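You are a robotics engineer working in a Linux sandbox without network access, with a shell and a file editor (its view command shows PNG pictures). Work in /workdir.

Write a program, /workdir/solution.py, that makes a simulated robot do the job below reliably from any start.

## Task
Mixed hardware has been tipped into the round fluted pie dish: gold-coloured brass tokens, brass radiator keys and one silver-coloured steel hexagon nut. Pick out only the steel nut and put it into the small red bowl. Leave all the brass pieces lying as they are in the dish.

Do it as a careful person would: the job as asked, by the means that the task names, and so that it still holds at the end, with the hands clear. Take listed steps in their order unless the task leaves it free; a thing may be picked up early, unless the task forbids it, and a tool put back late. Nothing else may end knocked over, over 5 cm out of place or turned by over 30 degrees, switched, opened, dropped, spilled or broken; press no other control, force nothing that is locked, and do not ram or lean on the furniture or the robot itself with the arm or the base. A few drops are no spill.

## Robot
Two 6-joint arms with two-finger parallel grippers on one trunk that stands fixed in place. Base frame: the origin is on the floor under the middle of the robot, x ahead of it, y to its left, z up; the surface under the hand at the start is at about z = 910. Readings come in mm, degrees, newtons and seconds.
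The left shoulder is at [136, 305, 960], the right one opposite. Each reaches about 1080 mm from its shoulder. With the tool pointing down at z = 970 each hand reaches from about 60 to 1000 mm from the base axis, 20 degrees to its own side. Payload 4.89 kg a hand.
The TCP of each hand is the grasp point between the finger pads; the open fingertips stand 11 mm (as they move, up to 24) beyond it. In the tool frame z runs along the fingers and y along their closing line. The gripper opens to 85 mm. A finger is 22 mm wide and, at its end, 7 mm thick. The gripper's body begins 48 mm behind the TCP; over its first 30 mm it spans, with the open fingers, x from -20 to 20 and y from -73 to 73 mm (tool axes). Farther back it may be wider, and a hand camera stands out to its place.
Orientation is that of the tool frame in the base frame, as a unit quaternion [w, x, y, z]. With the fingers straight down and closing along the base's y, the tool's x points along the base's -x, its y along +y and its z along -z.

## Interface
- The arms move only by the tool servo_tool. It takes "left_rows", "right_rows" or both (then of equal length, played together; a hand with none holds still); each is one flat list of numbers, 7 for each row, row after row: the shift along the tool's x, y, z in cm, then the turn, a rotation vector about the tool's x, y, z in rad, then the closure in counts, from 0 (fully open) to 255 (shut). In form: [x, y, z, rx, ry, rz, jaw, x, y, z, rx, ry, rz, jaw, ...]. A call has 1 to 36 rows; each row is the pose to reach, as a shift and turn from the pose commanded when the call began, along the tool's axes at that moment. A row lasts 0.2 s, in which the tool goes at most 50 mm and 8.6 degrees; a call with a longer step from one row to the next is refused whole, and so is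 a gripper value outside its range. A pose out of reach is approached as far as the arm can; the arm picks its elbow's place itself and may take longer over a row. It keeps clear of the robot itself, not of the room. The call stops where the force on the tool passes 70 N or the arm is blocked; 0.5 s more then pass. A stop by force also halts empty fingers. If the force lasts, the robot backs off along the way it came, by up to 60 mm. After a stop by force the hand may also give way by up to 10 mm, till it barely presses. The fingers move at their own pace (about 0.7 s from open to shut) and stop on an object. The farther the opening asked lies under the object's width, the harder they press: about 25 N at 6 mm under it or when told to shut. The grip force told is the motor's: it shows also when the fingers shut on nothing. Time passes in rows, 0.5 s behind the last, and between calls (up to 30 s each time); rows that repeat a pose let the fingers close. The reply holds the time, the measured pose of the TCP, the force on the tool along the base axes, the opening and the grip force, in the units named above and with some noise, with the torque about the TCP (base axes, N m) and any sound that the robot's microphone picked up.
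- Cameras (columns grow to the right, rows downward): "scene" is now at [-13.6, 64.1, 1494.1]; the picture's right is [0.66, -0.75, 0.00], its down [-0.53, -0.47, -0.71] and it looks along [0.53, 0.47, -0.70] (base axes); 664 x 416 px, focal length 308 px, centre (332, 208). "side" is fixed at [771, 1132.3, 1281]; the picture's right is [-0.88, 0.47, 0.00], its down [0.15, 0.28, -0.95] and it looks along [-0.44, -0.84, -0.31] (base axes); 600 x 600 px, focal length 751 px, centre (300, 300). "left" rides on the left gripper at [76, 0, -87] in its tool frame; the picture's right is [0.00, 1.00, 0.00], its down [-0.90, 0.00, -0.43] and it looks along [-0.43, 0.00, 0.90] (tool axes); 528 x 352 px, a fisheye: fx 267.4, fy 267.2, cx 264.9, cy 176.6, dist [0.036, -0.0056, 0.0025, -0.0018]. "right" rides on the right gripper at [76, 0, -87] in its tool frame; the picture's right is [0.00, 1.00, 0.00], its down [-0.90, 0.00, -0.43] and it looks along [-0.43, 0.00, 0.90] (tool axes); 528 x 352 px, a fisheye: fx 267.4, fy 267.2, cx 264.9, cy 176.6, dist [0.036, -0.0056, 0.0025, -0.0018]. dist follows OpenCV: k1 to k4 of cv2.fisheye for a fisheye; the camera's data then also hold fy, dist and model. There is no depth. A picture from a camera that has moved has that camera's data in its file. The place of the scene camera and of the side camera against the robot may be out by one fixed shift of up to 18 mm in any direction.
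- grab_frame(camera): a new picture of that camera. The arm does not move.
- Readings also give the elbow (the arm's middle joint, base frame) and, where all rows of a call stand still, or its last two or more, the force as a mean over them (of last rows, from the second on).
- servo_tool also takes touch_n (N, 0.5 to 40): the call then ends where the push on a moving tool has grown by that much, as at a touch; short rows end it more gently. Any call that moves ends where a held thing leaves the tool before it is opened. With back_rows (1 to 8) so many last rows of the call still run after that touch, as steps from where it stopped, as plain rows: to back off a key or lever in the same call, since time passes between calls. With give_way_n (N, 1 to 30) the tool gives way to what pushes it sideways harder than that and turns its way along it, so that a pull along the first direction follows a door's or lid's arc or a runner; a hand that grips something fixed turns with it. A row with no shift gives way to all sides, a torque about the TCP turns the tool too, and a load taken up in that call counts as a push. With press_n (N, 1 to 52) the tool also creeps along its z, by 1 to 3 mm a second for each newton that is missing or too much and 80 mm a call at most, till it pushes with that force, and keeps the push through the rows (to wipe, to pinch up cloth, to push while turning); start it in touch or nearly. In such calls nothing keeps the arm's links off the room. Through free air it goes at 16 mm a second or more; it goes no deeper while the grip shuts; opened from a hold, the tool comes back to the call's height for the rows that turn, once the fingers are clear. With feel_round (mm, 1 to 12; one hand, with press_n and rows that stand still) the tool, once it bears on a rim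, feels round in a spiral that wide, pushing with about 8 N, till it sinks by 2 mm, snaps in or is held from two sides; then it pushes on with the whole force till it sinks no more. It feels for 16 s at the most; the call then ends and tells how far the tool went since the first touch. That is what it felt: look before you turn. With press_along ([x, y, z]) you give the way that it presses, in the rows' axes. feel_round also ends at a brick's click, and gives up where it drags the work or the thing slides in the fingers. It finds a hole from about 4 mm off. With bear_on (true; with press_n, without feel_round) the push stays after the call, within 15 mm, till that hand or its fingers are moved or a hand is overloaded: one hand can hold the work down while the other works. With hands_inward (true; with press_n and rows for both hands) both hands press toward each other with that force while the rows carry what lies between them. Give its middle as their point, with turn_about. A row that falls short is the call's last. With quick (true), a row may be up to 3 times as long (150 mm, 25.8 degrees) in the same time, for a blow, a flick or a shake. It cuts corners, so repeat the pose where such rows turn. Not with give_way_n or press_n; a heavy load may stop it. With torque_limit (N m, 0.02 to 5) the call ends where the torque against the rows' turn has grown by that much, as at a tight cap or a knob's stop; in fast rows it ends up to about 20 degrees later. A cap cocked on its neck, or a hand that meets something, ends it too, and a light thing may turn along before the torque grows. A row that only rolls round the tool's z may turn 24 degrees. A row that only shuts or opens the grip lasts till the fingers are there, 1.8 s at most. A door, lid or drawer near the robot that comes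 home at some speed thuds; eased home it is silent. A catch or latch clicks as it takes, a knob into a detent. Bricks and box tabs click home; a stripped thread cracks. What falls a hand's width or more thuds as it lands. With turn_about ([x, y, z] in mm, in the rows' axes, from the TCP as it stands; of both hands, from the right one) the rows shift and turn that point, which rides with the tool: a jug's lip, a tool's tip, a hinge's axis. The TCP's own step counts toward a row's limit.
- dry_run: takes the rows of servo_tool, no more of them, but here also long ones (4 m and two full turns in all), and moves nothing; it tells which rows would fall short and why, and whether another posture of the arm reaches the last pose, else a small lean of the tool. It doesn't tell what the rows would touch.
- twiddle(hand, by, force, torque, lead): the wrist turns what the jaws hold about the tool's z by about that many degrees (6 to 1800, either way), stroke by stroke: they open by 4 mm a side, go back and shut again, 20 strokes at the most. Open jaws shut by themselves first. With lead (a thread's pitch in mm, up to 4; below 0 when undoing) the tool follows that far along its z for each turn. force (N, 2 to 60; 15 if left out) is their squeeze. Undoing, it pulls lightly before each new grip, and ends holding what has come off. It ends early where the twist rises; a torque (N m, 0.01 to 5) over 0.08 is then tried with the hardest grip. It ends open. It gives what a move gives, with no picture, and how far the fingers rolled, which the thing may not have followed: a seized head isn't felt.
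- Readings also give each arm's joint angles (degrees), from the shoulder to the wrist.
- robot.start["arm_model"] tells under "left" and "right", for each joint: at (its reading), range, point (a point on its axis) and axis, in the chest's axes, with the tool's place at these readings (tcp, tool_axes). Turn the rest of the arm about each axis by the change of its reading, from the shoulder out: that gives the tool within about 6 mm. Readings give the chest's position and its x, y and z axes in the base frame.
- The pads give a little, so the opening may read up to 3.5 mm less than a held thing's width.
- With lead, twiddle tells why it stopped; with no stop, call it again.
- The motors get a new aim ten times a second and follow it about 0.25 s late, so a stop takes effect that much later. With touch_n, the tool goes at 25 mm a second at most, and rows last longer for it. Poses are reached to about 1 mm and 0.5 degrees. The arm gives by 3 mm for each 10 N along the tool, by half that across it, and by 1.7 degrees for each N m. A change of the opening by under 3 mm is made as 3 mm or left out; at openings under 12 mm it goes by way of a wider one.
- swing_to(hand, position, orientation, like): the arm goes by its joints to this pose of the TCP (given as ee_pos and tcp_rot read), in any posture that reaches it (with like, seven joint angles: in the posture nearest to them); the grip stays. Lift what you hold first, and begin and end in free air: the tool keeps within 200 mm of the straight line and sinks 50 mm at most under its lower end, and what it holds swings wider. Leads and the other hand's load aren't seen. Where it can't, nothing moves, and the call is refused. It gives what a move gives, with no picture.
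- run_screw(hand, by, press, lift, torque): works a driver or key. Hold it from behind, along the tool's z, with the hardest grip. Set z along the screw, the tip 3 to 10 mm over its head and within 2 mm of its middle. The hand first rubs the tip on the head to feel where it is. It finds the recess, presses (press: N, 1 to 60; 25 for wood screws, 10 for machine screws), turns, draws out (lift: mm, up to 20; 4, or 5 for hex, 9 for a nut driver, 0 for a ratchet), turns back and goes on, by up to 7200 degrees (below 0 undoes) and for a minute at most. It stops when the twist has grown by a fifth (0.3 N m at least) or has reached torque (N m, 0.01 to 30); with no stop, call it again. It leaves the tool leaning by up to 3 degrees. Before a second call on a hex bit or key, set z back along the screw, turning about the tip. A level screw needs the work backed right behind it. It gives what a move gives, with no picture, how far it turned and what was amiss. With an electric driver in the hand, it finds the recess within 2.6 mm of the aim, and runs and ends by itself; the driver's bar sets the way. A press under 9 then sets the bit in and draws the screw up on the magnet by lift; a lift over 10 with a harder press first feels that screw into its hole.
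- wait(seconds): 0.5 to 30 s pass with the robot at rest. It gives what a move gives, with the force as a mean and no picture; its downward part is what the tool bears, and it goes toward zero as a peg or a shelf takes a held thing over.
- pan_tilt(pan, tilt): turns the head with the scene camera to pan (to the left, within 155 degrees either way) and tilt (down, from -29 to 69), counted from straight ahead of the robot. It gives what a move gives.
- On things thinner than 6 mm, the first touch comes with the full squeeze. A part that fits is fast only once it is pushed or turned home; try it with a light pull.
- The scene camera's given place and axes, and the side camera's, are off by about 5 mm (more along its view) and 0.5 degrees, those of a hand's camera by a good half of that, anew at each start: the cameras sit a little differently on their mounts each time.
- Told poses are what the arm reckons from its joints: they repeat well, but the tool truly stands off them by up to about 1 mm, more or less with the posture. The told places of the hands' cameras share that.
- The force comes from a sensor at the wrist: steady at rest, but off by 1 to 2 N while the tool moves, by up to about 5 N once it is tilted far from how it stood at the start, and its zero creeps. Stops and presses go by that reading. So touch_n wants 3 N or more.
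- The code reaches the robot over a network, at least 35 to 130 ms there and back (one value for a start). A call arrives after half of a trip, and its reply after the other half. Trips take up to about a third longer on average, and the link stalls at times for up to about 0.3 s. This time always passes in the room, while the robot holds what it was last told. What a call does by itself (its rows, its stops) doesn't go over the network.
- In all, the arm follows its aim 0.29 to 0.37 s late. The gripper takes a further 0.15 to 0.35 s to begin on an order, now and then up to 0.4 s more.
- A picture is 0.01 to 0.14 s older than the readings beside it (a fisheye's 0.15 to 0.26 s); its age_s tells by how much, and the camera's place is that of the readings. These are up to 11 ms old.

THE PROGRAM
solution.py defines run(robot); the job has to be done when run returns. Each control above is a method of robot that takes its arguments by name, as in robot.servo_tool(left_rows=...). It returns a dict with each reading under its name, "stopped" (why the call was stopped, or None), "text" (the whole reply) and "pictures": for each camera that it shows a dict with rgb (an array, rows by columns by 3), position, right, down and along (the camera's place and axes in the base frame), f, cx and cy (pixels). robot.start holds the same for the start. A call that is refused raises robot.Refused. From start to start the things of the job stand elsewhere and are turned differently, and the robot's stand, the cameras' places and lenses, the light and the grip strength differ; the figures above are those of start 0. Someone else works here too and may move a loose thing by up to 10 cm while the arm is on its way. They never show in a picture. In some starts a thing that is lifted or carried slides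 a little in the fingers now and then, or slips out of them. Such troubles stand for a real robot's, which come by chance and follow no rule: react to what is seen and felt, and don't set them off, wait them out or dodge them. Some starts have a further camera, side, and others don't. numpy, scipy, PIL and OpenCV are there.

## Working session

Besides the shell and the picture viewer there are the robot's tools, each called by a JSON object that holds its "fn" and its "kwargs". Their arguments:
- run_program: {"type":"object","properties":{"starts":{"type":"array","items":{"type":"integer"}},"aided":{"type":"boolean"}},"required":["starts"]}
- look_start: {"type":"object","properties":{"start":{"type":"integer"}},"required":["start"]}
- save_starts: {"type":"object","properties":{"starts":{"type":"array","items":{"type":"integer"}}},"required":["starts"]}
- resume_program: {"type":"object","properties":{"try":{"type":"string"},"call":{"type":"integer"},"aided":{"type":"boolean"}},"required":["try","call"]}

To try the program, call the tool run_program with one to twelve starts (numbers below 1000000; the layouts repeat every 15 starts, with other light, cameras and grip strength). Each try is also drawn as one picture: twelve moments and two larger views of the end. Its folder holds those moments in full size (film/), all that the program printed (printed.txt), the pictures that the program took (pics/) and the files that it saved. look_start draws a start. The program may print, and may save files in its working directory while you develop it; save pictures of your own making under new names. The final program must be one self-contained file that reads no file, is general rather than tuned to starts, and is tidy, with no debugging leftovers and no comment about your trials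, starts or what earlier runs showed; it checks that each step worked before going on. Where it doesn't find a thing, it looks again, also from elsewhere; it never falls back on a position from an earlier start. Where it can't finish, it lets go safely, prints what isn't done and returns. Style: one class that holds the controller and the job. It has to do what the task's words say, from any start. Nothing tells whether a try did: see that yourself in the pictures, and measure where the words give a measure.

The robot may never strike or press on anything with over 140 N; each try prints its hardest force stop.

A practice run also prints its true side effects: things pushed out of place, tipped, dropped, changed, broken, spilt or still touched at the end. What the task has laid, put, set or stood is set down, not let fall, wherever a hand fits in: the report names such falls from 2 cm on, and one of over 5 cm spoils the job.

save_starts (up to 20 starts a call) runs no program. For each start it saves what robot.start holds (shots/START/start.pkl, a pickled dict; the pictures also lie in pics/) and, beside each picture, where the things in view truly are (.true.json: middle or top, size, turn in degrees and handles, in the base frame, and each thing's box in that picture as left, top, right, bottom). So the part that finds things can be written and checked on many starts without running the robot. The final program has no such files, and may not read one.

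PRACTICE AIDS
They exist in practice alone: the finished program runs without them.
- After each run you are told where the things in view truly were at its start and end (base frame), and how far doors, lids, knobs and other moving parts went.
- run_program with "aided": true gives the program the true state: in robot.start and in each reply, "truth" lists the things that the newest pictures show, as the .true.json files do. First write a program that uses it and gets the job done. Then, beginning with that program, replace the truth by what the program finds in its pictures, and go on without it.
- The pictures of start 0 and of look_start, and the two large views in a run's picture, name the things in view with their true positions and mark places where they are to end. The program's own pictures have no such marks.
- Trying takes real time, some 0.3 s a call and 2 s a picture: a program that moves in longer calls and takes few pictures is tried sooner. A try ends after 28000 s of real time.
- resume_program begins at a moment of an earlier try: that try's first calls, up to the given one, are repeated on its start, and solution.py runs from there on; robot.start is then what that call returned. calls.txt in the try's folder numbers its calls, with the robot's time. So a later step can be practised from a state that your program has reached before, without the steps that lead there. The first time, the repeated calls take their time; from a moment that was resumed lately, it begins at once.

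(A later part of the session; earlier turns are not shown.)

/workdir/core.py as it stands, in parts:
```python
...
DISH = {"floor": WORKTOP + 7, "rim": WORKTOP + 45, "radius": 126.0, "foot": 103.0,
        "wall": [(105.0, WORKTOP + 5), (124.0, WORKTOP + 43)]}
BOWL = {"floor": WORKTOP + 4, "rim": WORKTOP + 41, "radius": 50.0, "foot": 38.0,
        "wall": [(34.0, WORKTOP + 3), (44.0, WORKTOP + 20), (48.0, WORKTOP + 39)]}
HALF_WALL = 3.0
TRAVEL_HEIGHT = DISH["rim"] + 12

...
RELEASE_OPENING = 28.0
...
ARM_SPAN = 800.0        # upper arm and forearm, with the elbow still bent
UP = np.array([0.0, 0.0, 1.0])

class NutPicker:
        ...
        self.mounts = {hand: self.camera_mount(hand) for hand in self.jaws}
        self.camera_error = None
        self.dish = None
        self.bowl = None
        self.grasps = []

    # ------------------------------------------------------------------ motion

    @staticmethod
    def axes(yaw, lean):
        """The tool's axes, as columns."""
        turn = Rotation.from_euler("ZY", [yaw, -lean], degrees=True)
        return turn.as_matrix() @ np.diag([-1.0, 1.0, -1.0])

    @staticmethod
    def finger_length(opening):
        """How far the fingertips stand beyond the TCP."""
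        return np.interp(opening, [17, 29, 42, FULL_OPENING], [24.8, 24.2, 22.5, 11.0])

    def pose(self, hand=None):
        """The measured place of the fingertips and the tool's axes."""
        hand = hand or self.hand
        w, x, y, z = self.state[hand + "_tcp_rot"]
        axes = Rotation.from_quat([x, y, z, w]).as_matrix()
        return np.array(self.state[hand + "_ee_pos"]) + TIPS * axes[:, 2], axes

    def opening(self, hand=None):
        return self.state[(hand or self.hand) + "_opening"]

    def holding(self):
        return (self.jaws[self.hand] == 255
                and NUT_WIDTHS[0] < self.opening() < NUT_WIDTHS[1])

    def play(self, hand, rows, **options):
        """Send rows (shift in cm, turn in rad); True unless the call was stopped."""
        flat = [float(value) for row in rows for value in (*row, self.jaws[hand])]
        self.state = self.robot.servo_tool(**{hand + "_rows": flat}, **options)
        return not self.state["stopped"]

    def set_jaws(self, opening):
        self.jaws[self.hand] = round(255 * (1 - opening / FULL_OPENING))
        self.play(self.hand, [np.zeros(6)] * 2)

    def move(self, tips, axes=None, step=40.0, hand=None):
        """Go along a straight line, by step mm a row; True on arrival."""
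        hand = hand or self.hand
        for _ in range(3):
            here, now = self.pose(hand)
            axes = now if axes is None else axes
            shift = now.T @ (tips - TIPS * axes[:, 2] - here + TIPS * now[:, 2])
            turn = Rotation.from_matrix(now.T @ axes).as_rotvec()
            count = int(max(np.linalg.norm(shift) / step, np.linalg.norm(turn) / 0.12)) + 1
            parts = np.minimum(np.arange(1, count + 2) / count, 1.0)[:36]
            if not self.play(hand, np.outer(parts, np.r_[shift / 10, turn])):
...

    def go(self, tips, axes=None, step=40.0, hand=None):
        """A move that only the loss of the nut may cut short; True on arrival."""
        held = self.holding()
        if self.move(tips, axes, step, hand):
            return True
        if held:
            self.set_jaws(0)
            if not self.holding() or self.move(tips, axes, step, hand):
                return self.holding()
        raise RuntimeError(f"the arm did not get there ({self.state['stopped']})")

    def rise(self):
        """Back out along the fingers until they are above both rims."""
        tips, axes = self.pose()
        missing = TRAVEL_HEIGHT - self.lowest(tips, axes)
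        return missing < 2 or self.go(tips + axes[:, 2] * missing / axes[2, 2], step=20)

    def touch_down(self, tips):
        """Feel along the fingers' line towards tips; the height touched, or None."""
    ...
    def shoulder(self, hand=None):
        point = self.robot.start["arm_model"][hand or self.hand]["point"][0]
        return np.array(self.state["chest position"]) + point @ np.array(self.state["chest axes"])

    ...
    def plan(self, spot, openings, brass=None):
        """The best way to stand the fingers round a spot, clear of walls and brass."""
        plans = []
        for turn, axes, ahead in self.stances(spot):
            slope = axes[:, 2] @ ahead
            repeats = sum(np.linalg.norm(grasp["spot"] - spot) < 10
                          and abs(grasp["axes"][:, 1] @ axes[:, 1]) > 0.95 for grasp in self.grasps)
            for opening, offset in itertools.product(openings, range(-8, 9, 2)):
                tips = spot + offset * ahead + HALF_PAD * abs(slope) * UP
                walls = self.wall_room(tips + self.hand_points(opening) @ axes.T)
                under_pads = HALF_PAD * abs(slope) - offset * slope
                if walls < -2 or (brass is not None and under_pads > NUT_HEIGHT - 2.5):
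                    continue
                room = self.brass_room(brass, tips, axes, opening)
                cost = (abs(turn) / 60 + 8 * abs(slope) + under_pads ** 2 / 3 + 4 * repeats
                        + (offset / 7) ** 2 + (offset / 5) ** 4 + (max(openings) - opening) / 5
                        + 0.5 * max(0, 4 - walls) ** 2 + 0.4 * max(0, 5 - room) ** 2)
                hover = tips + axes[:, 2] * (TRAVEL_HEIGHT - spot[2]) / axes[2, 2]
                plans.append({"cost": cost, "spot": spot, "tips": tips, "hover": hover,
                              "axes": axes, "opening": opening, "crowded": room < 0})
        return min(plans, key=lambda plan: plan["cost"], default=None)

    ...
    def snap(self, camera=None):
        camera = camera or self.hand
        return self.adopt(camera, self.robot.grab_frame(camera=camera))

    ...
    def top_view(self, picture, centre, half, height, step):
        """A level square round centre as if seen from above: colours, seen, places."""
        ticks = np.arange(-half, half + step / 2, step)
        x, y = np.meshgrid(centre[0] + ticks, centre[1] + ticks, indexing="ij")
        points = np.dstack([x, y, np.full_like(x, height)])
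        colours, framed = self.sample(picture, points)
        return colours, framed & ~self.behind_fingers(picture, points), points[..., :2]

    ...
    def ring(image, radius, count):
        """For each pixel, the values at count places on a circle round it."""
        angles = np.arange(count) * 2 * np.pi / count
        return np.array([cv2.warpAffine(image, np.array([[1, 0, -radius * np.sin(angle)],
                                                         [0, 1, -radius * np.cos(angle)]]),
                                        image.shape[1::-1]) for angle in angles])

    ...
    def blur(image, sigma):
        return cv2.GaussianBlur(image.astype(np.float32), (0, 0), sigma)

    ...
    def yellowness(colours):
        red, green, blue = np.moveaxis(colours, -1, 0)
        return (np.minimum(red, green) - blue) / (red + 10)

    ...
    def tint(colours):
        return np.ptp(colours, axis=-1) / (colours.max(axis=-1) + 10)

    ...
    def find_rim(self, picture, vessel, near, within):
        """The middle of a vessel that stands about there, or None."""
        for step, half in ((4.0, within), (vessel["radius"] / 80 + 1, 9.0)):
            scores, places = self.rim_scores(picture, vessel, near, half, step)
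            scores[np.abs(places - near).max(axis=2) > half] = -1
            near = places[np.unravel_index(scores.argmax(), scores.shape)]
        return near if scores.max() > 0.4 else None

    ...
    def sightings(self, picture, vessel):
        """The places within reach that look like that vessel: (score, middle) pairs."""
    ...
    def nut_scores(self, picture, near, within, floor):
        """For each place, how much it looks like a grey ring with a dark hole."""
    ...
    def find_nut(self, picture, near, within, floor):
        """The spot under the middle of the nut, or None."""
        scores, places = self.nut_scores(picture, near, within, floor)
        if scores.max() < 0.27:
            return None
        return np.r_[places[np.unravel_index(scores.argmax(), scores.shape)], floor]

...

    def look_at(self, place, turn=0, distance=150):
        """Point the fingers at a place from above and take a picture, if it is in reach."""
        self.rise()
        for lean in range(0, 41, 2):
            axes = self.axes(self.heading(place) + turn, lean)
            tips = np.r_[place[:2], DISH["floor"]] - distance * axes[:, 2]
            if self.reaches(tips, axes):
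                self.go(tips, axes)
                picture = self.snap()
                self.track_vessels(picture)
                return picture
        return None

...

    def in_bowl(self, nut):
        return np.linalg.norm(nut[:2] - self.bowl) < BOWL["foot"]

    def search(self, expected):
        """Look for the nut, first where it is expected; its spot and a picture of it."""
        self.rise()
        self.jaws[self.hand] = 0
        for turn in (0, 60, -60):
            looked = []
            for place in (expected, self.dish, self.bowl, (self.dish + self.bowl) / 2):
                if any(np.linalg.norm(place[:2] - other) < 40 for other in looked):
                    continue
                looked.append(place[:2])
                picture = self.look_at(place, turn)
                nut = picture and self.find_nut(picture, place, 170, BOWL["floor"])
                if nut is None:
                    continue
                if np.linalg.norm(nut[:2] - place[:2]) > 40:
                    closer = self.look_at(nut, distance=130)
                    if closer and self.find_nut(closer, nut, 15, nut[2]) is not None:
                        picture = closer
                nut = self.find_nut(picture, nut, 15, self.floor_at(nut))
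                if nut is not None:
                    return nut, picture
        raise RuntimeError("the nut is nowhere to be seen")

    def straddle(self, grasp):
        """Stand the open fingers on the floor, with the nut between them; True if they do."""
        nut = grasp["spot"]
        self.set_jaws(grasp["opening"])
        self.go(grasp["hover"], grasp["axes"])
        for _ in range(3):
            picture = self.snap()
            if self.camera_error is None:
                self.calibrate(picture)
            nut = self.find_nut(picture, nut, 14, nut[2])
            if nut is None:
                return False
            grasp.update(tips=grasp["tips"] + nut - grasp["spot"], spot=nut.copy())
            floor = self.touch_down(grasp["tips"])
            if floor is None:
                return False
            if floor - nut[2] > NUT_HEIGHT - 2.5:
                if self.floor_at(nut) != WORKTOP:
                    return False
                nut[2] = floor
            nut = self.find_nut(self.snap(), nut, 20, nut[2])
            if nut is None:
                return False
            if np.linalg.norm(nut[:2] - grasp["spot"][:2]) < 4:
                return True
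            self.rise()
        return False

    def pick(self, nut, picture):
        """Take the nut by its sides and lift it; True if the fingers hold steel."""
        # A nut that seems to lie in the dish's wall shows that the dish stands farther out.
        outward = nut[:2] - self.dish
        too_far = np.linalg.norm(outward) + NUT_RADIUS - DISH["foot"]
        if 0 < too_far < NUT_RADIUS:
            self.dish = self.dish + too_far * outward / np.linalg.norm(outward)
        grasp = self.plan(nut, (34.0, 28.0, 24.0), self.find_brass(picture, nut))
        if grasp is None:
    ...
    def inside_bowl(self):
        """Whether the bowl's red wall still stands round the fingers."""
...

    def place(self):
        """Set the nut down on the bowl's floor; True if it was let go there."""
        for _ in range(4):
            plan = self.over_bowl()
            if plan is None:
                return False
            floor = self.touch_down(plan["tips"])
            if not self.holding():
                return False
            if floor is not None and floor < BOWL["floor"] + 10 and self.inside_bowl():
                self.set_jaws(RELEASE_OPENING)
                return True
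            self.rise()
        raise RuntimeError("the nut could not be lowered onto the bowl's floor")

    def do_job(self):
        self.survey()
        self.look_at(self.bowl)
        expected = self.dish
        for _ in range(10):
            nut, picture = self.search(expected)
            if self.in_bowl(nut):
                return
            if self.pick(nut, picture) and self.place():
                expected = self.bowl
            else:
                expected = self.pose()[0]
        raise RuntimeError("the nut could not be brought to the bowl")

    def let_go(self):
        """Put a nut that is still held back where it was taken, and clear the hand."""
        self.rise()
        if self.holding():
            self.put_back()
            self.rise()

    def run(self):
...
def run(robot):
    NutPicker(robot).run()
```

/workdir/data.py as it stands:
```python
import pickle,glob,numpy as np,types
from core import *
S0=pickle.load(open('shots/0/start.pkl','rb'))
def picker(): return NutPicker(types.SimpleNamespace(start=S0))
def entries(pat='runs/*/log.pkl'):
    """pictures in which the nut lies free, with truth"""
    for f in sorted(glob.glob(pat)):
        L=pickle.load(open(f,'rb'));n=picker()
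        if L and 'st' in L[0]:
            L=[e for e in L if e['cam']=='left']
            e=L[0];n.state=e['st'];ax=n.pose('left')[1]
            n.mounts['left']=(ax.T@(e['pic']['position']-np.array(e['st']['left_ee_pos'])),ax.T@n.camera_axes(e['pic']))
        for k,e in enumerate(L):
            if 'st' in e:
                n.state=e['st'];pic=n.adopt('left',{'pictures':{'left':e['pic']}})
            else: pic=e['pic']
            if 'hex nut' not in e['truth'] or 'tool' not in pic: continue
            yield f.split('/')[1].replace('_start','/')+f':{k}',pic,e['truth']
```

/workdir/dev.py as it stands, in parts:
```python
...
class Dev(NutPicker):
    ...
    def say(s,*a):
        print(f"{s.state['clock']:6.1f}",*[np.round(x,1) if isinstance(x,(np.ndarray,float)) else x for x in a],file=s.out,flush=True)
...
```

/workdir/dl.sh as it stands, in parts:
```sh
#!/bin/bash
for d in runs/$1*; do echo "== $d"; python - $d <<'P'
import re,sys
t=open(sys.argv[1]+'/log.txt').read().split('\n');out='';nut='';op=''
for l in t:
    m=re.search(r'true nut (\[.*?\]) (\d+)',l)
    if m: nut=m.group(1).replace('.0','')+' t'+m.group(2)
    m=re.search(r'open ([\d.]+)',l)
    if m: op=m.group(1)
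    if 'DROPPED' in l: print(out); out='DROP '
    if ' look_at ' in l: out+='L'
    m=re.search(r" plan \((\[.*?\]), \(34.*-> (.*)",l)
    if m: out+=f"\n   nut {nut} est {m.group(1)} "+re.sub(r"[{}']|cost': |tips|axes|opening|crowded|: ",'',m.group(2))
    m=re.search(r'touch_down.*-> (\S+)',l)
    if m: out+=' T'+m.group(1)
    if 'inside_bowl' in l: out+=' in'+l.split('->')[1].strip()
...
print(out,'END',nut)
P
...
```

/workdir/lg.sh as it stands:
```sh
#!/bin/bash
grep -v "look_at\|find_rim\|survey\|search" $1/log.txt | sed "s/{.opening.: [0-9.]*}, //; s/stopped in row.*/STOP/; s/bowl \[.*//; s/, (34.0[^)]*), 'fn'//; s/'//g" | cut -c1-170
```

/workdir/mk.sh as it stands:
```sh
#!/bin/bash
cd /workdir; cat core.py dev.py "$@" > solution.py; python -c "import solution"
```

```bash
cd /workdir; ./dl.sh 010
```

```text
== runs/010_start220
LL
   nut [679, -85, 920] t0 est [676.3, -84.4, 917.0] 0.0, [676.3, -84.4, 917.0], [-39.0, 0.0], 34.0, 0.0  T915.8 True w16.8 
DROP L
   nut [733, -156, 920] t0 est [730.8, -155.7, 917.0] 4.7, [729.3, -154.4, 918.1], [-41.0, -6.0], 24.0, 0.0  T916.5 True w15.6 
DROP L
   nut [584, -83, 920] t0 est [581.1, -82.3, 917.0] 17.4, [587.0, -82.7, 917.0], [-4.0, 0.0], 24.0, 0.0  T920.7 False w24.0 L
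   nut [584, -83, 920] t0 est [581.3, -82.8, 917.0] 23.3, [587.3, -82.1, 917.0], [6.0, 0.0], 24.0, 0.0  T920.4 True w15.6 
DROP L
   nut [587, -101, 920] t0 est [583.5, -100.3, 917.0] 14.7, [591.5, -99.5, 917.0], [5.0, 0.0], 24.0, 0.0  T916.3 True w15.6 
DROP L
   nut [848, 8, 913] t0 est [845.6, 7.8, 910.0] 1.8, [845.6, 7.8, 911.1], [2.0, -6.0], 34.0, 0.0  T908.6 False w34.3 L
   nut [848, 8, 913] t0 est [845.9, 7.9, 910.0] 2.6, [847.8, 8.7, 911.5], [22.0, -8.0], 34.0, 0.0  T908.6 False w34.3 L
   nut [848, 8, 913] t0 est [845.4, 7.7, 910.0] 4.8, [846.9, 9.1, 912.7], [42.0, -14.0], 34.0, 0.0  False w34.1 L
   nut [848, 8, 913] t0 est [845.8, 7.8, 910.0] 6.1, [843.8, 7.8, 911.1], [2.0, -6.0], 34.0, 0.0  T908.8 False w34.3 L
   nut [848, 8, 913] t0 est [845.7, 7.9, 910.0] 6.6, [847.6, 8.7, 911.5], [22.0, -8.0], 34.0, 0.0  T908.8 False w34.3  END [848, 8, 913] t0
== runs/010_start221
LL
   nut [643, -120, 920] t0 est [637.8, -123.0, 917.0] 0.0, [637.8, -123.0, 917.0], [-43.0, 0.0], 34.0, 0.0  T922.3 False w33.5 L
   nut [662, -96, 920] t0 est [660.4, -97.9, 917.0] 0.8, [658.4, -97.9, 917.0], [-1.0, 0.0], 34.0, 0.0  T915.9 True w16.9 
DROP L
   nut [683, -50, 920] t0 est [682.3, -51.8, 917.0] 7.7, [682.8, -47.8, 917.0], [-97.0, 0.0], 24.0, 0.0  T916.7 True w16.9 
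DROP L
   nut [678, -204, 920] t0 est [676.6, -205.5, 917.0] 35.5, [676.6, -205.5, 918.1], [-65.0, -6.0], 24.0, 1.0  T917.0 False w23.9 L
   nut [688, -202, 920] t0 est [686.6, -203.8, 917.0] 28.4, [684.3, -200.5, 918.1], [-55.0, -6.0], 24.0, 1.0  T916.5 False w23.9 L
   nut [686, -204, 920] t0 est [684.9, -206.0, 917.0] 34.8, [683.2, -202.4, 918.1], [-65.0, -6.0], 24.0, 1.0  T916.5 False w23.9 L
   nut [683, -207, 920] t0 est [681.8, -208.4, 917.0] 32.8, [680.1, -204.8, 918.1], [-65.0, -6.0], 24.0, 0.0  T916.9 True w16.9 
DROP L
   nut [598, -90, 922] t169 est [598.7, -91.7, 917.0] 4.2, [604.4, -90.0, 917.0], [16.0, 0.0], 34.0, 0.0  T916.0 True w15.6 
DROP LLLLLLLLL END [720, 0, 918] t90
== runs/010_start222
LL
   nut [679, -85, 920] t0 est [675.4, -83.7, 917.0] 0.0, [675.4, -83.7, 917.0], [-39.0, 0.0], 34.0, 0.0  T916.2 True w16.7 
DROP L
   nut [665, -148, 920] t180 est [663.2, -147.5, 917.0] 0.2, [663.2, -147.5, 917.0], [-33.0, 0.0], 34.0, 0.0  T916.3 True w16.7 
DROP L
   nut [694, -32, 920] t180 est [691.7, -30.9, 917.0] 0.3, [693.6, -31.8, 917.0], [-26.0, 0.0], 34.0, 0.0  T916.2 True w16.7 
DROP L
   nut [731, -9, 920] t180 est [729.0, -8.5, 917.0] 20.3, [726.9, -11.9, 917.0], [57.0, 0.0], 24.0, 0.0  T916.9 True w15.6 
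DROP L
   nut [732, -10, 970] t180 est [770.1, 63.7, 910.0] 0.0, [770.1, 63.7, 910.0], [-27.0, 0.0], 34.0, 0.0  T909.4 True w16.3  T915.1 inTrueL END [836, 172, 918] t180
== runs/010_start224
LL
   nut [714, -49, 920] t0 est [714.4, -52.0, 917.0] 0.0, [714.4, -52.0, 917.0], [-36.0, 0.0], 34.0, 0.0  T922.3 False w33.8 L
   nut [701, -77, 920] t0 est [702.2, -77.5, 917.0] 0.5, [702.2, -77.5, 917.0], [-8.0, 0.0], 34.0, 0.0  T916.1 True w16.9 
DROP L
   nut [779, -20, 920] t0 est [778.9, -21.1, 917.0] 1.2, [781.3, -24.3, 917.0], [-52.0, 0.0], 34.0, 0.0  T916.2 True w16.9 
DROP L
   nut [641, -58, 920] t0 est [639.9, -59.1, 917.0] 0.8, [640.3, -61.1, 917.0], [-80.0, 0.0], 34.0, 0.0  T916.1 True w15.5 
DROP L
   nut [751, -57, 920] t180 est [751.6, -57.1, 917.0] 0.2, [749.9, -55.9, 917.0], [-35.0, 0.0], 34.0, 0.0  T916.2 True w16.9 
DROP L
   nut [750, -57, 970] t180 est [813.5, 155.2, 910.0] 2.2, [812.8, 151.2, 910.0], [-99.0, 0.0], 34.0, 0.0  T909.2 False w33.8 L
   nut [750, -57, 970] t180 est [813.3, 155.5, 910.0] 6.4, [812.7, 151.5, 910.0], [-99.0, 0.0], 34.0, 0.0  T909.3 False w33.8 L
   nut [750, -57, 970] t180 est [813.4, 155.3, 910.0] 5.6, [814.5, 149.4, 910.0], [-79.0, 0.0], 34.0, 0.0  T909.2 False w34.6 L
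   nut [750, -57, 970] t180 est [814.1, 155.2, 910.0] 7.1, [811.2, 150.0, 910.0], [61.0, 0.0], 34.0, 0.0  T909.4 True w16.9  T915.0 inTrueL END [830, 222, 918] t180
```

```bash
cd /workdir; ./lg.sh runs/010_start221 | awk '$1>=58 && $1<=80' | cut -c1-150; python - <<'E'
import pickle,cv2,numpy as np
from data import *
n=picker();ims=[]
def add(run,ks):
    L=pickle.load(open(f'runs/{run}/log.pkl','rb'))
    for k in ks:
        e=L[k];t=np.array(e['truth']['hex nut']['centre']);pic=e['pic']
        if t[2]>960: t=np.array([813.5,155.3,913])
        im=np.ascontiguousarray(n.top_view(pic,t,25,t[2]+3,0.25)[0][:200,:200].astype('u1'))
        sc,pl=n.nut_scores(pic,t,12,t[2]-3)
        cv2.putText(im,f"{run[-3:]}:{k} {sc.max():.2f} z{pic['position'][2]:.0f}",(2,12),0,0.45,(0,255,0),1);ims.append(im)
add('010_start220',range(20,27));add('010_start224',range(20,27));add('010_start221',range(28,35))
cv2.imwrite('s.png',np.vstack([np.hstack(ims[i:i+7]) for i in range(0,21,7)])[:,:,::-1])
E
```

```text
  58.7   play l 2  [ 671.6 -190.5  966. ] open 0.0 F [0.2, 0.1, 0.0] 
  58.7 DROPPED at [ 672.8 -190. ]
  58.7 place () -> False 
  61.2   play l 9  [ 660.3 -179.7 1066.3] open 85.3 F [0.4, 0.3, 0.1] 
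  61.2  snap 11 left true nut [678.0, -204.0, 920.0] 0 
  61.2 find_nut ([671.6, -190.5, 966.0], 170, 914.0) -> [677.6, -206.5, 914.0] 
  61.2 find_nut ([677.6, -206.5, 914.0], 15, 917.0) -> [676.6, -205.5, 917.0] 
  61.2 plan ([676.6, -205.5, 917.0], (34.0, 28.0, 24.0), 987) -> {cost: 35.5, tips: [676.6, -205.5, 918.1], axes: [-65.0, -6.0], opening: 24.0, crowde
  63.5   play l 2  [ 660.4 -179.7 1066.1] open 23.9 F [0.6, 0.2, 0.2] 
  65.1   play l 4  [ 674.3 -200.1  968.4] open 23.9 F [0.4, 0.5, 0.6] 
  65.1  snap 12 left true nut [678.0, -204.0, 920.0] 0 
  65.1 find_nut ([676.6, -205.5, 917.0], 14, 917.0) -> [677.1, -205.0, 917.0] 
  69.6   play l 23 {touch_n: 4} [ 677.3 -204.7  918.1] open 23.9 F [0.6, 0.5, 0.4] STOP
  69.6 touch_down ([677.1, -205.0, 918.1],) -> 917.0 
  69.6  snap 13 left true nut [678.0, -204.0, 920.0] 0 
  69.6 find_nut ([677.1, -205.0, 917.0], 20, 917.0) -> [676.6, -203.5, 917.0] 
  70.8   play l 2  [ 677.3 -205.3  921.8] open 23.9 F [0.5, 0.2, -0.3] 
  71.9   play l 2  [ 677.2 -204.9  923.7] open 0.0 F [-0.4, 1.1, 4.2] STOP
  73.6   play l 2  [ 677.1 -204.8  923.6] open 23.9 F [0.1, 0.0, 2.5] 
  73.6 pick ([676.6, -205.5, 917.0], {opening: 85.3}) -> False 
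  75.1   play l 4  [ 675.5 -201.2  967.2] open 23.9 F [0.5, 0.5, -0.3] 
  77.4   play l 4  [ 663.1 -189.5 1065.3] open 85.3 F [0.4, 0.1, -0.2] 
  77.4  snap 14 left true nut [688.0, -202.0, 920.0] 0 
  77.4 find_nut ([677.1, -204.8, 923.6], 170, 914.0) -> [688.1, -204.8, 914.0] 
  77.4 find_nut ([688.1, -204.8, 914.0], 15, 917.0) -> [686.6, -203.8, 917.0] 
  77.4 plan ([686.6, -203.8, 917.0], (34.0, 28.0, 24.0), 945) -> {cost: 28.4, tips: [684.3, -200.5, 918.1], axes: [-55.0, -6.0], opening: 24.0, crowde
  79.9   play l 2  [ 663.1 -189.6 1065.3] open 24.4 F [0.4, -0.1, -0.1] 
```

View /workdir/s.png

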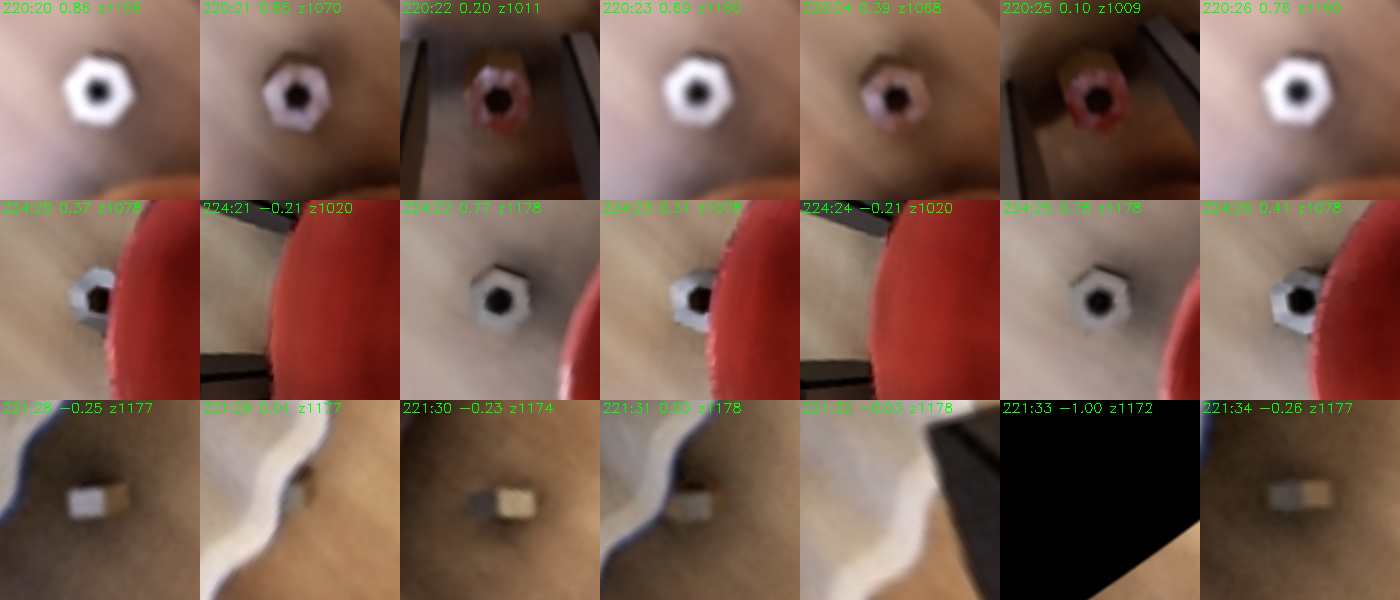

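```bash
cd /workdir; python - <<'E'
s=open('core.py').read()
s=s.replace('"crowded": room < 0','"crowded": room < -5')
old=s[s.index("            nut = self.find_nut(self.snap(), nut, 20, nut[2])"):s.index("    def pick(")]
new='''            # Where the nut does not show from down here, the grip's width has to tell.
            nut = self.find_nut(self.snap(), nut, 20, nut[2])
            if nut is None or np.linalg.norm(nut[:2] - grasp["spot"][:2]) < 4:
                return True
            self.rise()
        return False

'''
s=s.replace(old,new).replace("Stand the open fingers on the floor, with the nut between them; True if they do.","Stand the open fingers on the floor either side of the nut; True if they got there.")
open('core.py','w').write(s)
E
cat > t14.py <<'E'
from data import *
n=picker();R=[];F=[]
for name,pic,T in entries():
    t=np.array(T['hex nut']['centre'])
    if t[2]>925 or pic['opening']<20 or T['hex nut']['tilt']==90 or name in('007/210:2','007/205:0','007/211:0') or name.startswith('009'): continue
    if not n.top_view(pic,t,20,t[2]+3,0.5)[1][40,40]: continue
    if np.linalg.norm(pic['tcp'][:2]-t[:2])>130: continue
    col,seen,pl=n.top_view(pic,t,178,920.5,1.)
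    b=n.blur(col,0.6);face=n.ring(b,5.5,12);out=n.ring(b,11.5,12)
    g=face.mean(3)+10;hole=n.blur(col.mean(2),1.2)+10;c=face.mean(0)
    f=dict(depth=(g.min(0)-hole-g.std(0))/g.mean(0),tint=n.tint(c),ol=np.minimum(np.abs(np.log((out+10)/(c+10))).max(3).min(0),.5),yel=n.yellowness(c)-n.yellowness(np.median(out,0)))
    d=np.linalg.norm(pl-t[:2],axis=2);ok=seen&(d<(170 if pic['position'][2]>1120 else 25))&((f['depth']+f['ol']/2>0.05)|(d<7)|(abs(d-20)<.3))
    F.append((name,{k:v[ok] for k,v in f.items()},d[ok],pic['position'][2]))
for wt in (0,0.5,1):
    A=[];B=[]
    for name,f,d,z in F:
        s=f['depth']+f['ol']/2-wt*np.maximum(f['tint']-.2,0)-2*np.maximum(f['yel']-.12,0)
        A.append((round(float(s[d<7].max()),2),name,int(z)));B.append((round(float(s[d>14].max(initial=0)),2),name,int(z)))
    print(wt,len(A),'true',sorted(A)[:8],'\n  false',sorted(B)[::-1][:6])
E
python t14.py
```

```text
0 291 true [(0.1, '008/220:20', 969), (0.2, '008/223:10', 1054), (0.27, '008/220:23', 968), (0.29, '008/220:6', 1178), (0.3, '008/223:13', 1051), (0.31, '007/204:1', 1178), (0.32, '008/220:14', 969), (0.33, '010/220:22', 1011)] 
  false [(0.39, '010/220:12', 1178), (0.36, '003/111:0', 1183), (0.32, '008/221:5', 1021), (0.29, '010/220:9', 1178), (0.27, '010/220:30', 1011), (0.27, '008/222:11', 1175)]
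0.5 291 true [(0.1, '008/220:20', 969), (0.2, '008/223:10', 1054), (0.25, '010/220:25', 1009), (0.26, '010/220:22', 1011), (0.27, '008/220:23', 968), (0.29, '008/220:6', 1178), (0.3, '008/223:13', 1051), (0.31, '007/204:1', 1178)] 
  false [(0.3, '010/220:12', 1178), (0.25, '008/221:5', 1021), (0.21, '003/111:0', 1183), (0.2, '010/220:9', 1178), (0.18, '010/220:30', 1011), (0.17, '007/209:1', 1178)]
1 291 true [(0.07, '010/220:33', 1009), (0.09, '010/220:25', 1009), (0.1, '008/220:20', 969), (0.19, '010/220:22', 1011), (0.2, '008/223:10', 1054), (0.2, '010/220:27', 1058), (0.22, '010/220:30', 1011), (0.27, '008/220:23', 968)] 
  false [(0.21, '010/220:12', 1178), (0.17, '008/221:5', 1021), (0.17, '007/209:1', 1178), (0.16, '007/205:1', 1178), (0.15, '005/103:1', 1187), (0.13, '010/222:1', 1177)]
```

```bash
cd /workdir; python - <<'E'
s=open('core.py').read()
def sub(a,b,new):
    global s
    i=s.index(a);j=s.index(b,i);s=s[:i]+new+s[j:]
s=s.replace('TRAVEL_HEIGHT = DISH["rim"] + 12','TRAVEL_HEIGHT = DISH["rim"] + 8')
s=s.replace("if scores.max() < 0.27:","if scores.max() < (0.18 if within < 50 else 0.26):")
sub("    def go(","    def rise(",'''    def go(self, tips, axes=None, step=40.0, hand=None):
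        """A move that only the loss of the nut may cut short; True on arrival."""
        held = self.holding()
        if self.move(tips, axes, step, hand):
            return True
        why = self.state["stopped"] or "out of reach"
        if held and "force" not in why and "block" not in why:
            self.set_jaws(0)
            if not self.holding() or self.move(tips, axes, step, hand):
                return self.holding()
        raise RuntimeError(f"the arm did not get there ({why})")

''')
sub("    @staticmethod\n    def agreed(","    def look_at(",'''    @staticmethod
    def agreed(sightings):
        """The place that the sightings speak for most, if one of them is clear; else None."""
        groups = [[(score ** 3, *place) for score, place in sightings
                   if np.linalg.norm(place - middle) < 50]
                  for clearness, middle in sightings if clearness > 0.58]
        if not groups:
            return None
        best = max(map(np.array, groups), key=lambda group: group[:, 0].sum())
        return np.average(best[:, 1:], axis=0, weights=best[:, 0])

    def choose_hand(self):
        """Work with the hand that is nearer to the job, and draw the other one back."""
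        self.hand, idle = sorted(self.jaws, key=lambda hand: max(
            np.linalg.norm(place - self.shoulder(hand)[:2]) for place in (self.dish, self.bowl)))
        tips = self.pose(idle)[0]
        out = np.linalg.norm(tips[:2])
        if out > PARKING_RADIUS + 40:
            self.go(np.r_[tips[:2] * PARKING_RADIUS / out, tips[2]], hand=idle)

    def survey(self):
        """Find the dish and the bowl, and make sure of the bowl from high above it."""
        dishes, bowls = [], []
        for pictures in self.views():
            for picture in pictures:
                dishes += self.sightings(picture, DISH)
                bowls += self.sightings(picture, BOWL)
            self.dish, self.bowl = self.agreed(dishes), self.agreed(bowls)
            if self.dish is None or self.bowl is None:
                continue
            self.choose_hand()
            picture = self.look_at(self.bowl, distance=240)
            if picture and self.find_rim(picture, BOWL, self.bowl, 12) is not None:
                return
            bowls = [pair for pair in bowls if np.linalg.norm(pair[1] - self.bowl) > 50]
        raise RuntimeError(f"the {'dish' if self.dish is None else 'bowl'} was not found")

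''')
s=s.replace("UP = np.array","PARKING_RADIUS = 360.0  # of the idle hand, from the trunk\nUP = np.array")
sub("    def do_job(","    def let_go(",'''    def do_job(self):
        """Pick and place until the nut is seen lying in the bowl, with the hand clear."""
        self.survey()
        expected = self.dish
        for _ in range(10):
            nut, picture = self.search(expected)
            if np.linalg.norm(nut[:2] - self.bowl) < BOWL["foot"]:
                return
            if self.pick(nut, picture):
                self.place()
            expected = self.pose()[0]
        raise RuntimeError("it could not be brought there")

''')
sub("    def in_bowl(","    def search(","")
sub("    def place(","    def do_job(",'''    def place(self):
        """Set the nut down on the bowl's floor and let it go, unless it is lost on the way."""
        for _ in range(4):
            plan = self.over_bowl()
            floor = plan and self.touch_down(plan["tips"])
            if not self.holding():
                return
            if floor and floor < BOWL["floor"] + 10 and self.inside_bowl():
                self.set_jaws(RELEASE_OPENING)
                return
            self.rise()
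        raise RuntimeError("the nut could not be lowered onto the bowl's floor")

''')
open('core.py','w').write(s)
E
python t3.py | awk '{print $1, $0}' | sed -E 's/^([0-9]+) .*=> ([0-9A-Z]+) \|.*=> ([0-9A-Z]+) .*/\1:\2,\3/' | tr '\n' ' '
cat > alt.py <<'E'


class Alt(Dev):
    """practice: withhold the first views, and mislead the program about the bowl"""
    def views(s):
        s.mode=int(s.robot.start['pictures']['left']['rgb'].sum())%2 if s.state['left_ee_pos'][1]<450 else 1
        s.rng=np.random.default_rng(int(s.robot.start['pictures']['left']['rgb'].sum()))
        for k,p in enumerate(super().views()):
            if k==0 or (s.mode==1 and k<4): continue
            print('view',k); yield p
    def over_bowl(s):
        if not hasattr(s,'fooled'):
            s.fooled=1; u=s.dish-s.bowl; u/=np.linalg.norm(u); s.bowl=s.bowl+90*np.array([u[1],-u[0]]); s.say('FOOLED',s.bowl)
        return super().over_bowl()
def run(robot):
    Alt(robot).run()
E
./mk.sh alt.py
```

```text
0:7,4 1:3,7 2:2,9 3:6,9 4:5,9 5:8,6 6:7,14 7:1,4 8:11,14 9:3,2 10:69,15 11:6,7 12:6,12 13:3,10 14:6,5 15:4,4 16:9,17 17:7,5 18:4,9 19:7,37 20:2,4 21:1,2 22:6,9 23:2,5 24:7,6 25:3,9 26:7,12 27:4,4 28:3,3 29:3,10 30:3,7 31:10,23 32:6,3 33:9,18 34:5,15 35:2,5 36:21,10 37:4,3 38:13,7 45:4,8 
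```

{"fn": "run_program", "kwargs": {"starts": [240,235,229], "aided": true}}

```text
start 240: the program ran to its end; ended at 48 s after 40 calls; force stops 0; side effects: none; picture: runs/011_start240/film.png
truly, at the start (base frame, mm): hex nut middle [490.0, 420.0, 920.0], turned 0.0 degrees; dip bowl middle [464.0, 685.0, 930.0], turned -143.0 degrees; dryer token middle [490.0, 485.0, 918.0], turned 0.0 degrees; radiator key middle [428.0, 461.0, 921.0], turned 140.0 degrees; radiator key middle [553.0, 460.0, 921.0], turned 30.0 degrees; pie dish middle [490.0, 420.0, 932.0], turned 0.0 degrees; dryer token middle [430.0, 390.0, 918.0], turned 0.0 degrees; dryer token middle [550.0, 390.0, 918.0], turned 0.0 degrees; dryer token middle [490.0, 355.0, 918.0], turned 0.0 degrees; coffee mill crank middle [750.0, 731.0, 1106.0], turned to -0.0 degrees (shut 0.0, open 360.0); bean measure middle [680.0, 655.0, 950.0], turned 0.0 degrees; kitchen scale tare button middle [664.0, 415.0, 929.0], slid to -0.0 (shut 0.0, open 2.0); fridge door middle [528.0, -344.0, 1262.0], turned to 0.0 degrees (shut 0.0, open 112.0); kitchen scale middle [750.0, 470.0, 919.0], turned -90.0 degrees; worktop sponge middle [640.0, 830.0, 925.0]; lettuce heart middle [682.0, 110.0, 933.0], turned -6.0 degrees
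truly, at the end (base frame, mm): hex nut middle [464.0, 693.0, 918.0], turned -34.0 degrees; dip bowl middle [464.0, 685.0, 930.0], turned -143.0 degrees; dryer token middle [490.0, 485.0, 918.0], turned 0.0 degrees; bean measure middle [680.0, 655.0, 950.0], turned 0.0 degrees; radiator key middle [428.0, 461.0, 921.0], turned 140.0 degrees; worktop sponge middle [640.0, 830.0, 925.0]; coffee mill crank middle [750.0, 731.0, 1106.0], turned to -0.0 degrees (shut 0.0, open 360.0); radiator key middle [553.0, 460.0, 921.0], turned 30.0 degrees; pie dish middle [490.0, 420.0, 932.0], turned 0.0 degrees; coffee mill drawer middle [728.0, 800.0, 941.0], slid to 0.0 (shut 0.0, open 85.0); hand coffee mill middle [750.0, 800.0, 992.0], turned -90.0 degrees; dryer token middle [430.0, 390.0, 918.0], turned 0.0 degrees; dryer token middle [550.0, 390.0, 918.0], turned 0.0 degrees; dryer token middle [490.0, 355.0, 918.0], turned 0.0 degrees; glass middle [680.0, 950.0, 955.0], turned 0.0 degrees; kitchen scale tare button middle [664.0, 415.0, 929.0], slid to -0.0 (shut 0.0, open 2.0)
truly, parts that move: coffee mill crank turns from 0 (shut) to 360 (open) degrees: -0 at the start, -0 to -0 on the way, -0 at the end; kitchen scale tare button slides from 0 (shut) to 2 (open) mm: -0 at the start, -0 to -0 on the way, -0 at the end; fridge door turns from 0 (shut) to 112 (open) degrees: 0 at the start, 0 to 0 on the way, 0 at the end; coffee mill drawer slides from 0 (shut) to 85 (open) mm: 0 at the start, 0 to 0 on the way, 0 at the end; bowl cupboard drawer slides from 0 (shut) to 400 (open) mm: 0 at the start, 0 to 0 on the way, 0 at the end; baking chest top drawer slides from 0 (shut) to 400 (open) mm: 0 at the start, 0 to 0 on the way, 0 at the end
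view 4
STOP 45.1 stopped in row 6 (left hand): the held thing left the tool; the commanded pose is now the measured one
Done: the nut lies in the red bowl.
t 47.6 pics 16 picks 2

start 235: the program ran to its end; ended at 48 s after 38 calls; force stops 0; side effects: none; picture: runs/011_start235/film.png
truly, at the start (base frame, mm): hex nut middle [679.0, -85.0, 920.0], turned -45.0 degrees; dip bowl middle [911.0, 32.0, 930.0], turned 156.0 degrees; dryer token middle [633.0, -131.0, 918.0], turned -45.0 degrees; dryer token middle [615.0, -63.0, 918.0], turned -45.0 degrees; pie dish middle [679.0, -85.0, 932.0], turned -45.0 degrees; dryer token middle [700.0, -148.0, 918.0], turned -45.0 degrees; lettuce heart middle [649.0, -387.0, 933.0], turned -37.0 degrees; radiator key middle [664.0, -11.0, 921.0], turned 95.0 degrees; lettuce heart middle [596.0, -440.0, 933.0], turned -51.0 degrees; radiator key middle [752.0, -101.0, 921.0], turned -15.0 degrees; dryer token middle [725.0, -39.0, 918.0], turned -45.0 degrees
truly, at the end (base frame, mm): hex nut middle [915.0, 29.0, 918.0], turned -32.0 degrees; dip bowl middle [911.0, 32.0, 930.0], turned 156.0 degrees; bean measure middle [979.0, -53.0, 950.0], turned -45.0 degrees; coffee mill crank middle [1083.0, -48.0, 1106.0], turned to -0.0 degrees (shut 0.0, open 360.0); dryer token middle [725.0, -39.0, 918.0], turned -45.0 degrees; radiator key middle [752.0, -101.0, 921.0], turned -15.0 degrees; worktop sponge middle [1075.0, 99.0, 925.0]; radiator key middle [664.0, -11.0, 921.0], turned 95.0 degrees; coffee mill drawer middle [1116.0, 16.0, 941.0], slid to 0.0 (shut 0.0, open 85.0); pie dish middle [679.0, -85.0, 932.0], turned -45.0 degrees; hand coffee mill middle [1131.0, 0.0, 992.0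], turned -135.0 degrees; dryer token middle [700.0, -148.0, 918.0], turned -45.0 degrees; kitchen scale tare button middle [798.0, -211.0, 929.0], slid to -0.0 (shut 0.0, open 2.0); dryer token middle [615.0, -63.0, 918.0], turned -45.0 degrees; kitchen scale middle [898.0, -233.0, 919.0], turned -135.0 degrees; dryer token middle [633.0, -131.0, 918.0], turned -45.0 degrees
truly, parts that move: coffee mill crank turns from 0 (shut) to 360 (open) degrees: -0 at the start, -0 to -0 on the way, -0 at the end; kitchen scale tare button slides from 0 (shut) to 2 (open) mm: -0 at the start, -0 to -0 on the way, -0 at the end; coffee mill drawer slides from 0 (shut) to 85 (open) mm: 0 at the start, 0 to 0 on the way, 0 at the end; bowl cupboard drawer slides from 0 (shut) to 400 (open) mm: 0 at the start, 0 to 0 on the way, 0 at the end; baking chest top drawer slides from 0 (shut) to 400 (open) mm: 0 at the start, 0 to 0 on the way, 0 at the end
view 4
Done: the nut lies in the red bowl.
t 47.9 pics 16 picks 1

start 229: the program ran to its end; ended at 46 s after 34 calls; force stops 0; side effects: none; picture: runs/011_start229/film.png
truly, at the start (base frame, mm): hex nut middle [643.0, -120.0, 920.0], turned -45.0 degrees; dip bowl middle [951.0, 243.0, 930.0], turned -123.0 degrees; dryer token middle [580.0, -99.0, 918.0], turned -45.0 degrees; dryer token middle [598.0, -166.0, 918.0], turned -45.0 degrees; pie dish middle [643.0, -120.0, 932.0], turned -45.0 degrees; radiator key middle [628.0, -47.0, 921.0], turned 95.0 degrees; dryer token middle [665.0, -184.0, 918.0], turned -45.0 degrees; dryer token middle [689.0, -74.0, 918.0], turned -45.0 degrees; radiator key middle [716.0, -137.0, 921.0], turned -15.0 degrees; lettuce heart middle [614.0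, -422.0, 933.0], turned -37.0 degrees
truly, at the end (base frame, mm): hex nut middle [952.0, 245.0, 918.0], turned -14.0 degrees; dip bowl middle [951.0, 243.0, 930.0], turned -123.0 degrees; worktop sponge middle [1039.0, 64.0, 925.0]; glass middle [1153.0, 120.0, 955.0], turned -45.0 degrees; coffee mill drawer middle [1081.0, -20.0, 941.0], slid to 0.0 (shut 0.0, open 85.0); baking chest top drawer middle [1017.0, 184.0, 755.0], slid to 0.0 (shut 0.0, open 400.0); coffee mill crank middle [1047.0, -84.0, 1106.0], turned to -0.0 degrees (shut 0.0, open 360.0); hand coffee mill middle [1096.0, -35.0, 992.0], turned -135.0 degrees; bean measure middle [944.0, -88.0, 950.0], turned -45.0 degrees; dryer token middle [580.0, -99.0, 918.0], turned -45.0 degrees; dryer token middle [598.0, -166.0, 918.0], turned -45.0 degrees; dryer token middle [689.0, -74.0, 918.0], turned -45.0 degrees; radiator key middle [628.0, -47.0, 921.0], turned 95.0 degrees; pie dish middle [643.0, -120.0, 932.0], turned -45.0 degrees
truly, parts that move: coffee mill crank turns from 0 (shut) to 360 (open) degrees: -0 at the start, -0 to -0 on the way, -0 at the end; coffee mill drawer slides from 0 (shut) to 85 (open) mm: 0 at the start, 0 to 0 on the way, 0 at the end; baking chest top drawer slides from 0 (shut) to 400 (open) mm: 0 at the start, 0 to 0 on the way, 0 at the end; kitchen scale tare button slides from 0 (shut) to 2 (open) mm: -0 at the start, -0 to -0 on the way, -0 at the end; bowl cupboard drawer slides from 0 (shut) to 400 (open) mm: 0 at the start, 0 to 0 on the way, 0 at the end; baking chest middle drawer slides from 0 (shut) to 400 (open) mm: 0 at the start, 0 to 0 on the way, 0 at the end
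view 1
Done: the nut lies in the red bowl.
t 45.6 pics 14 picks 1
```

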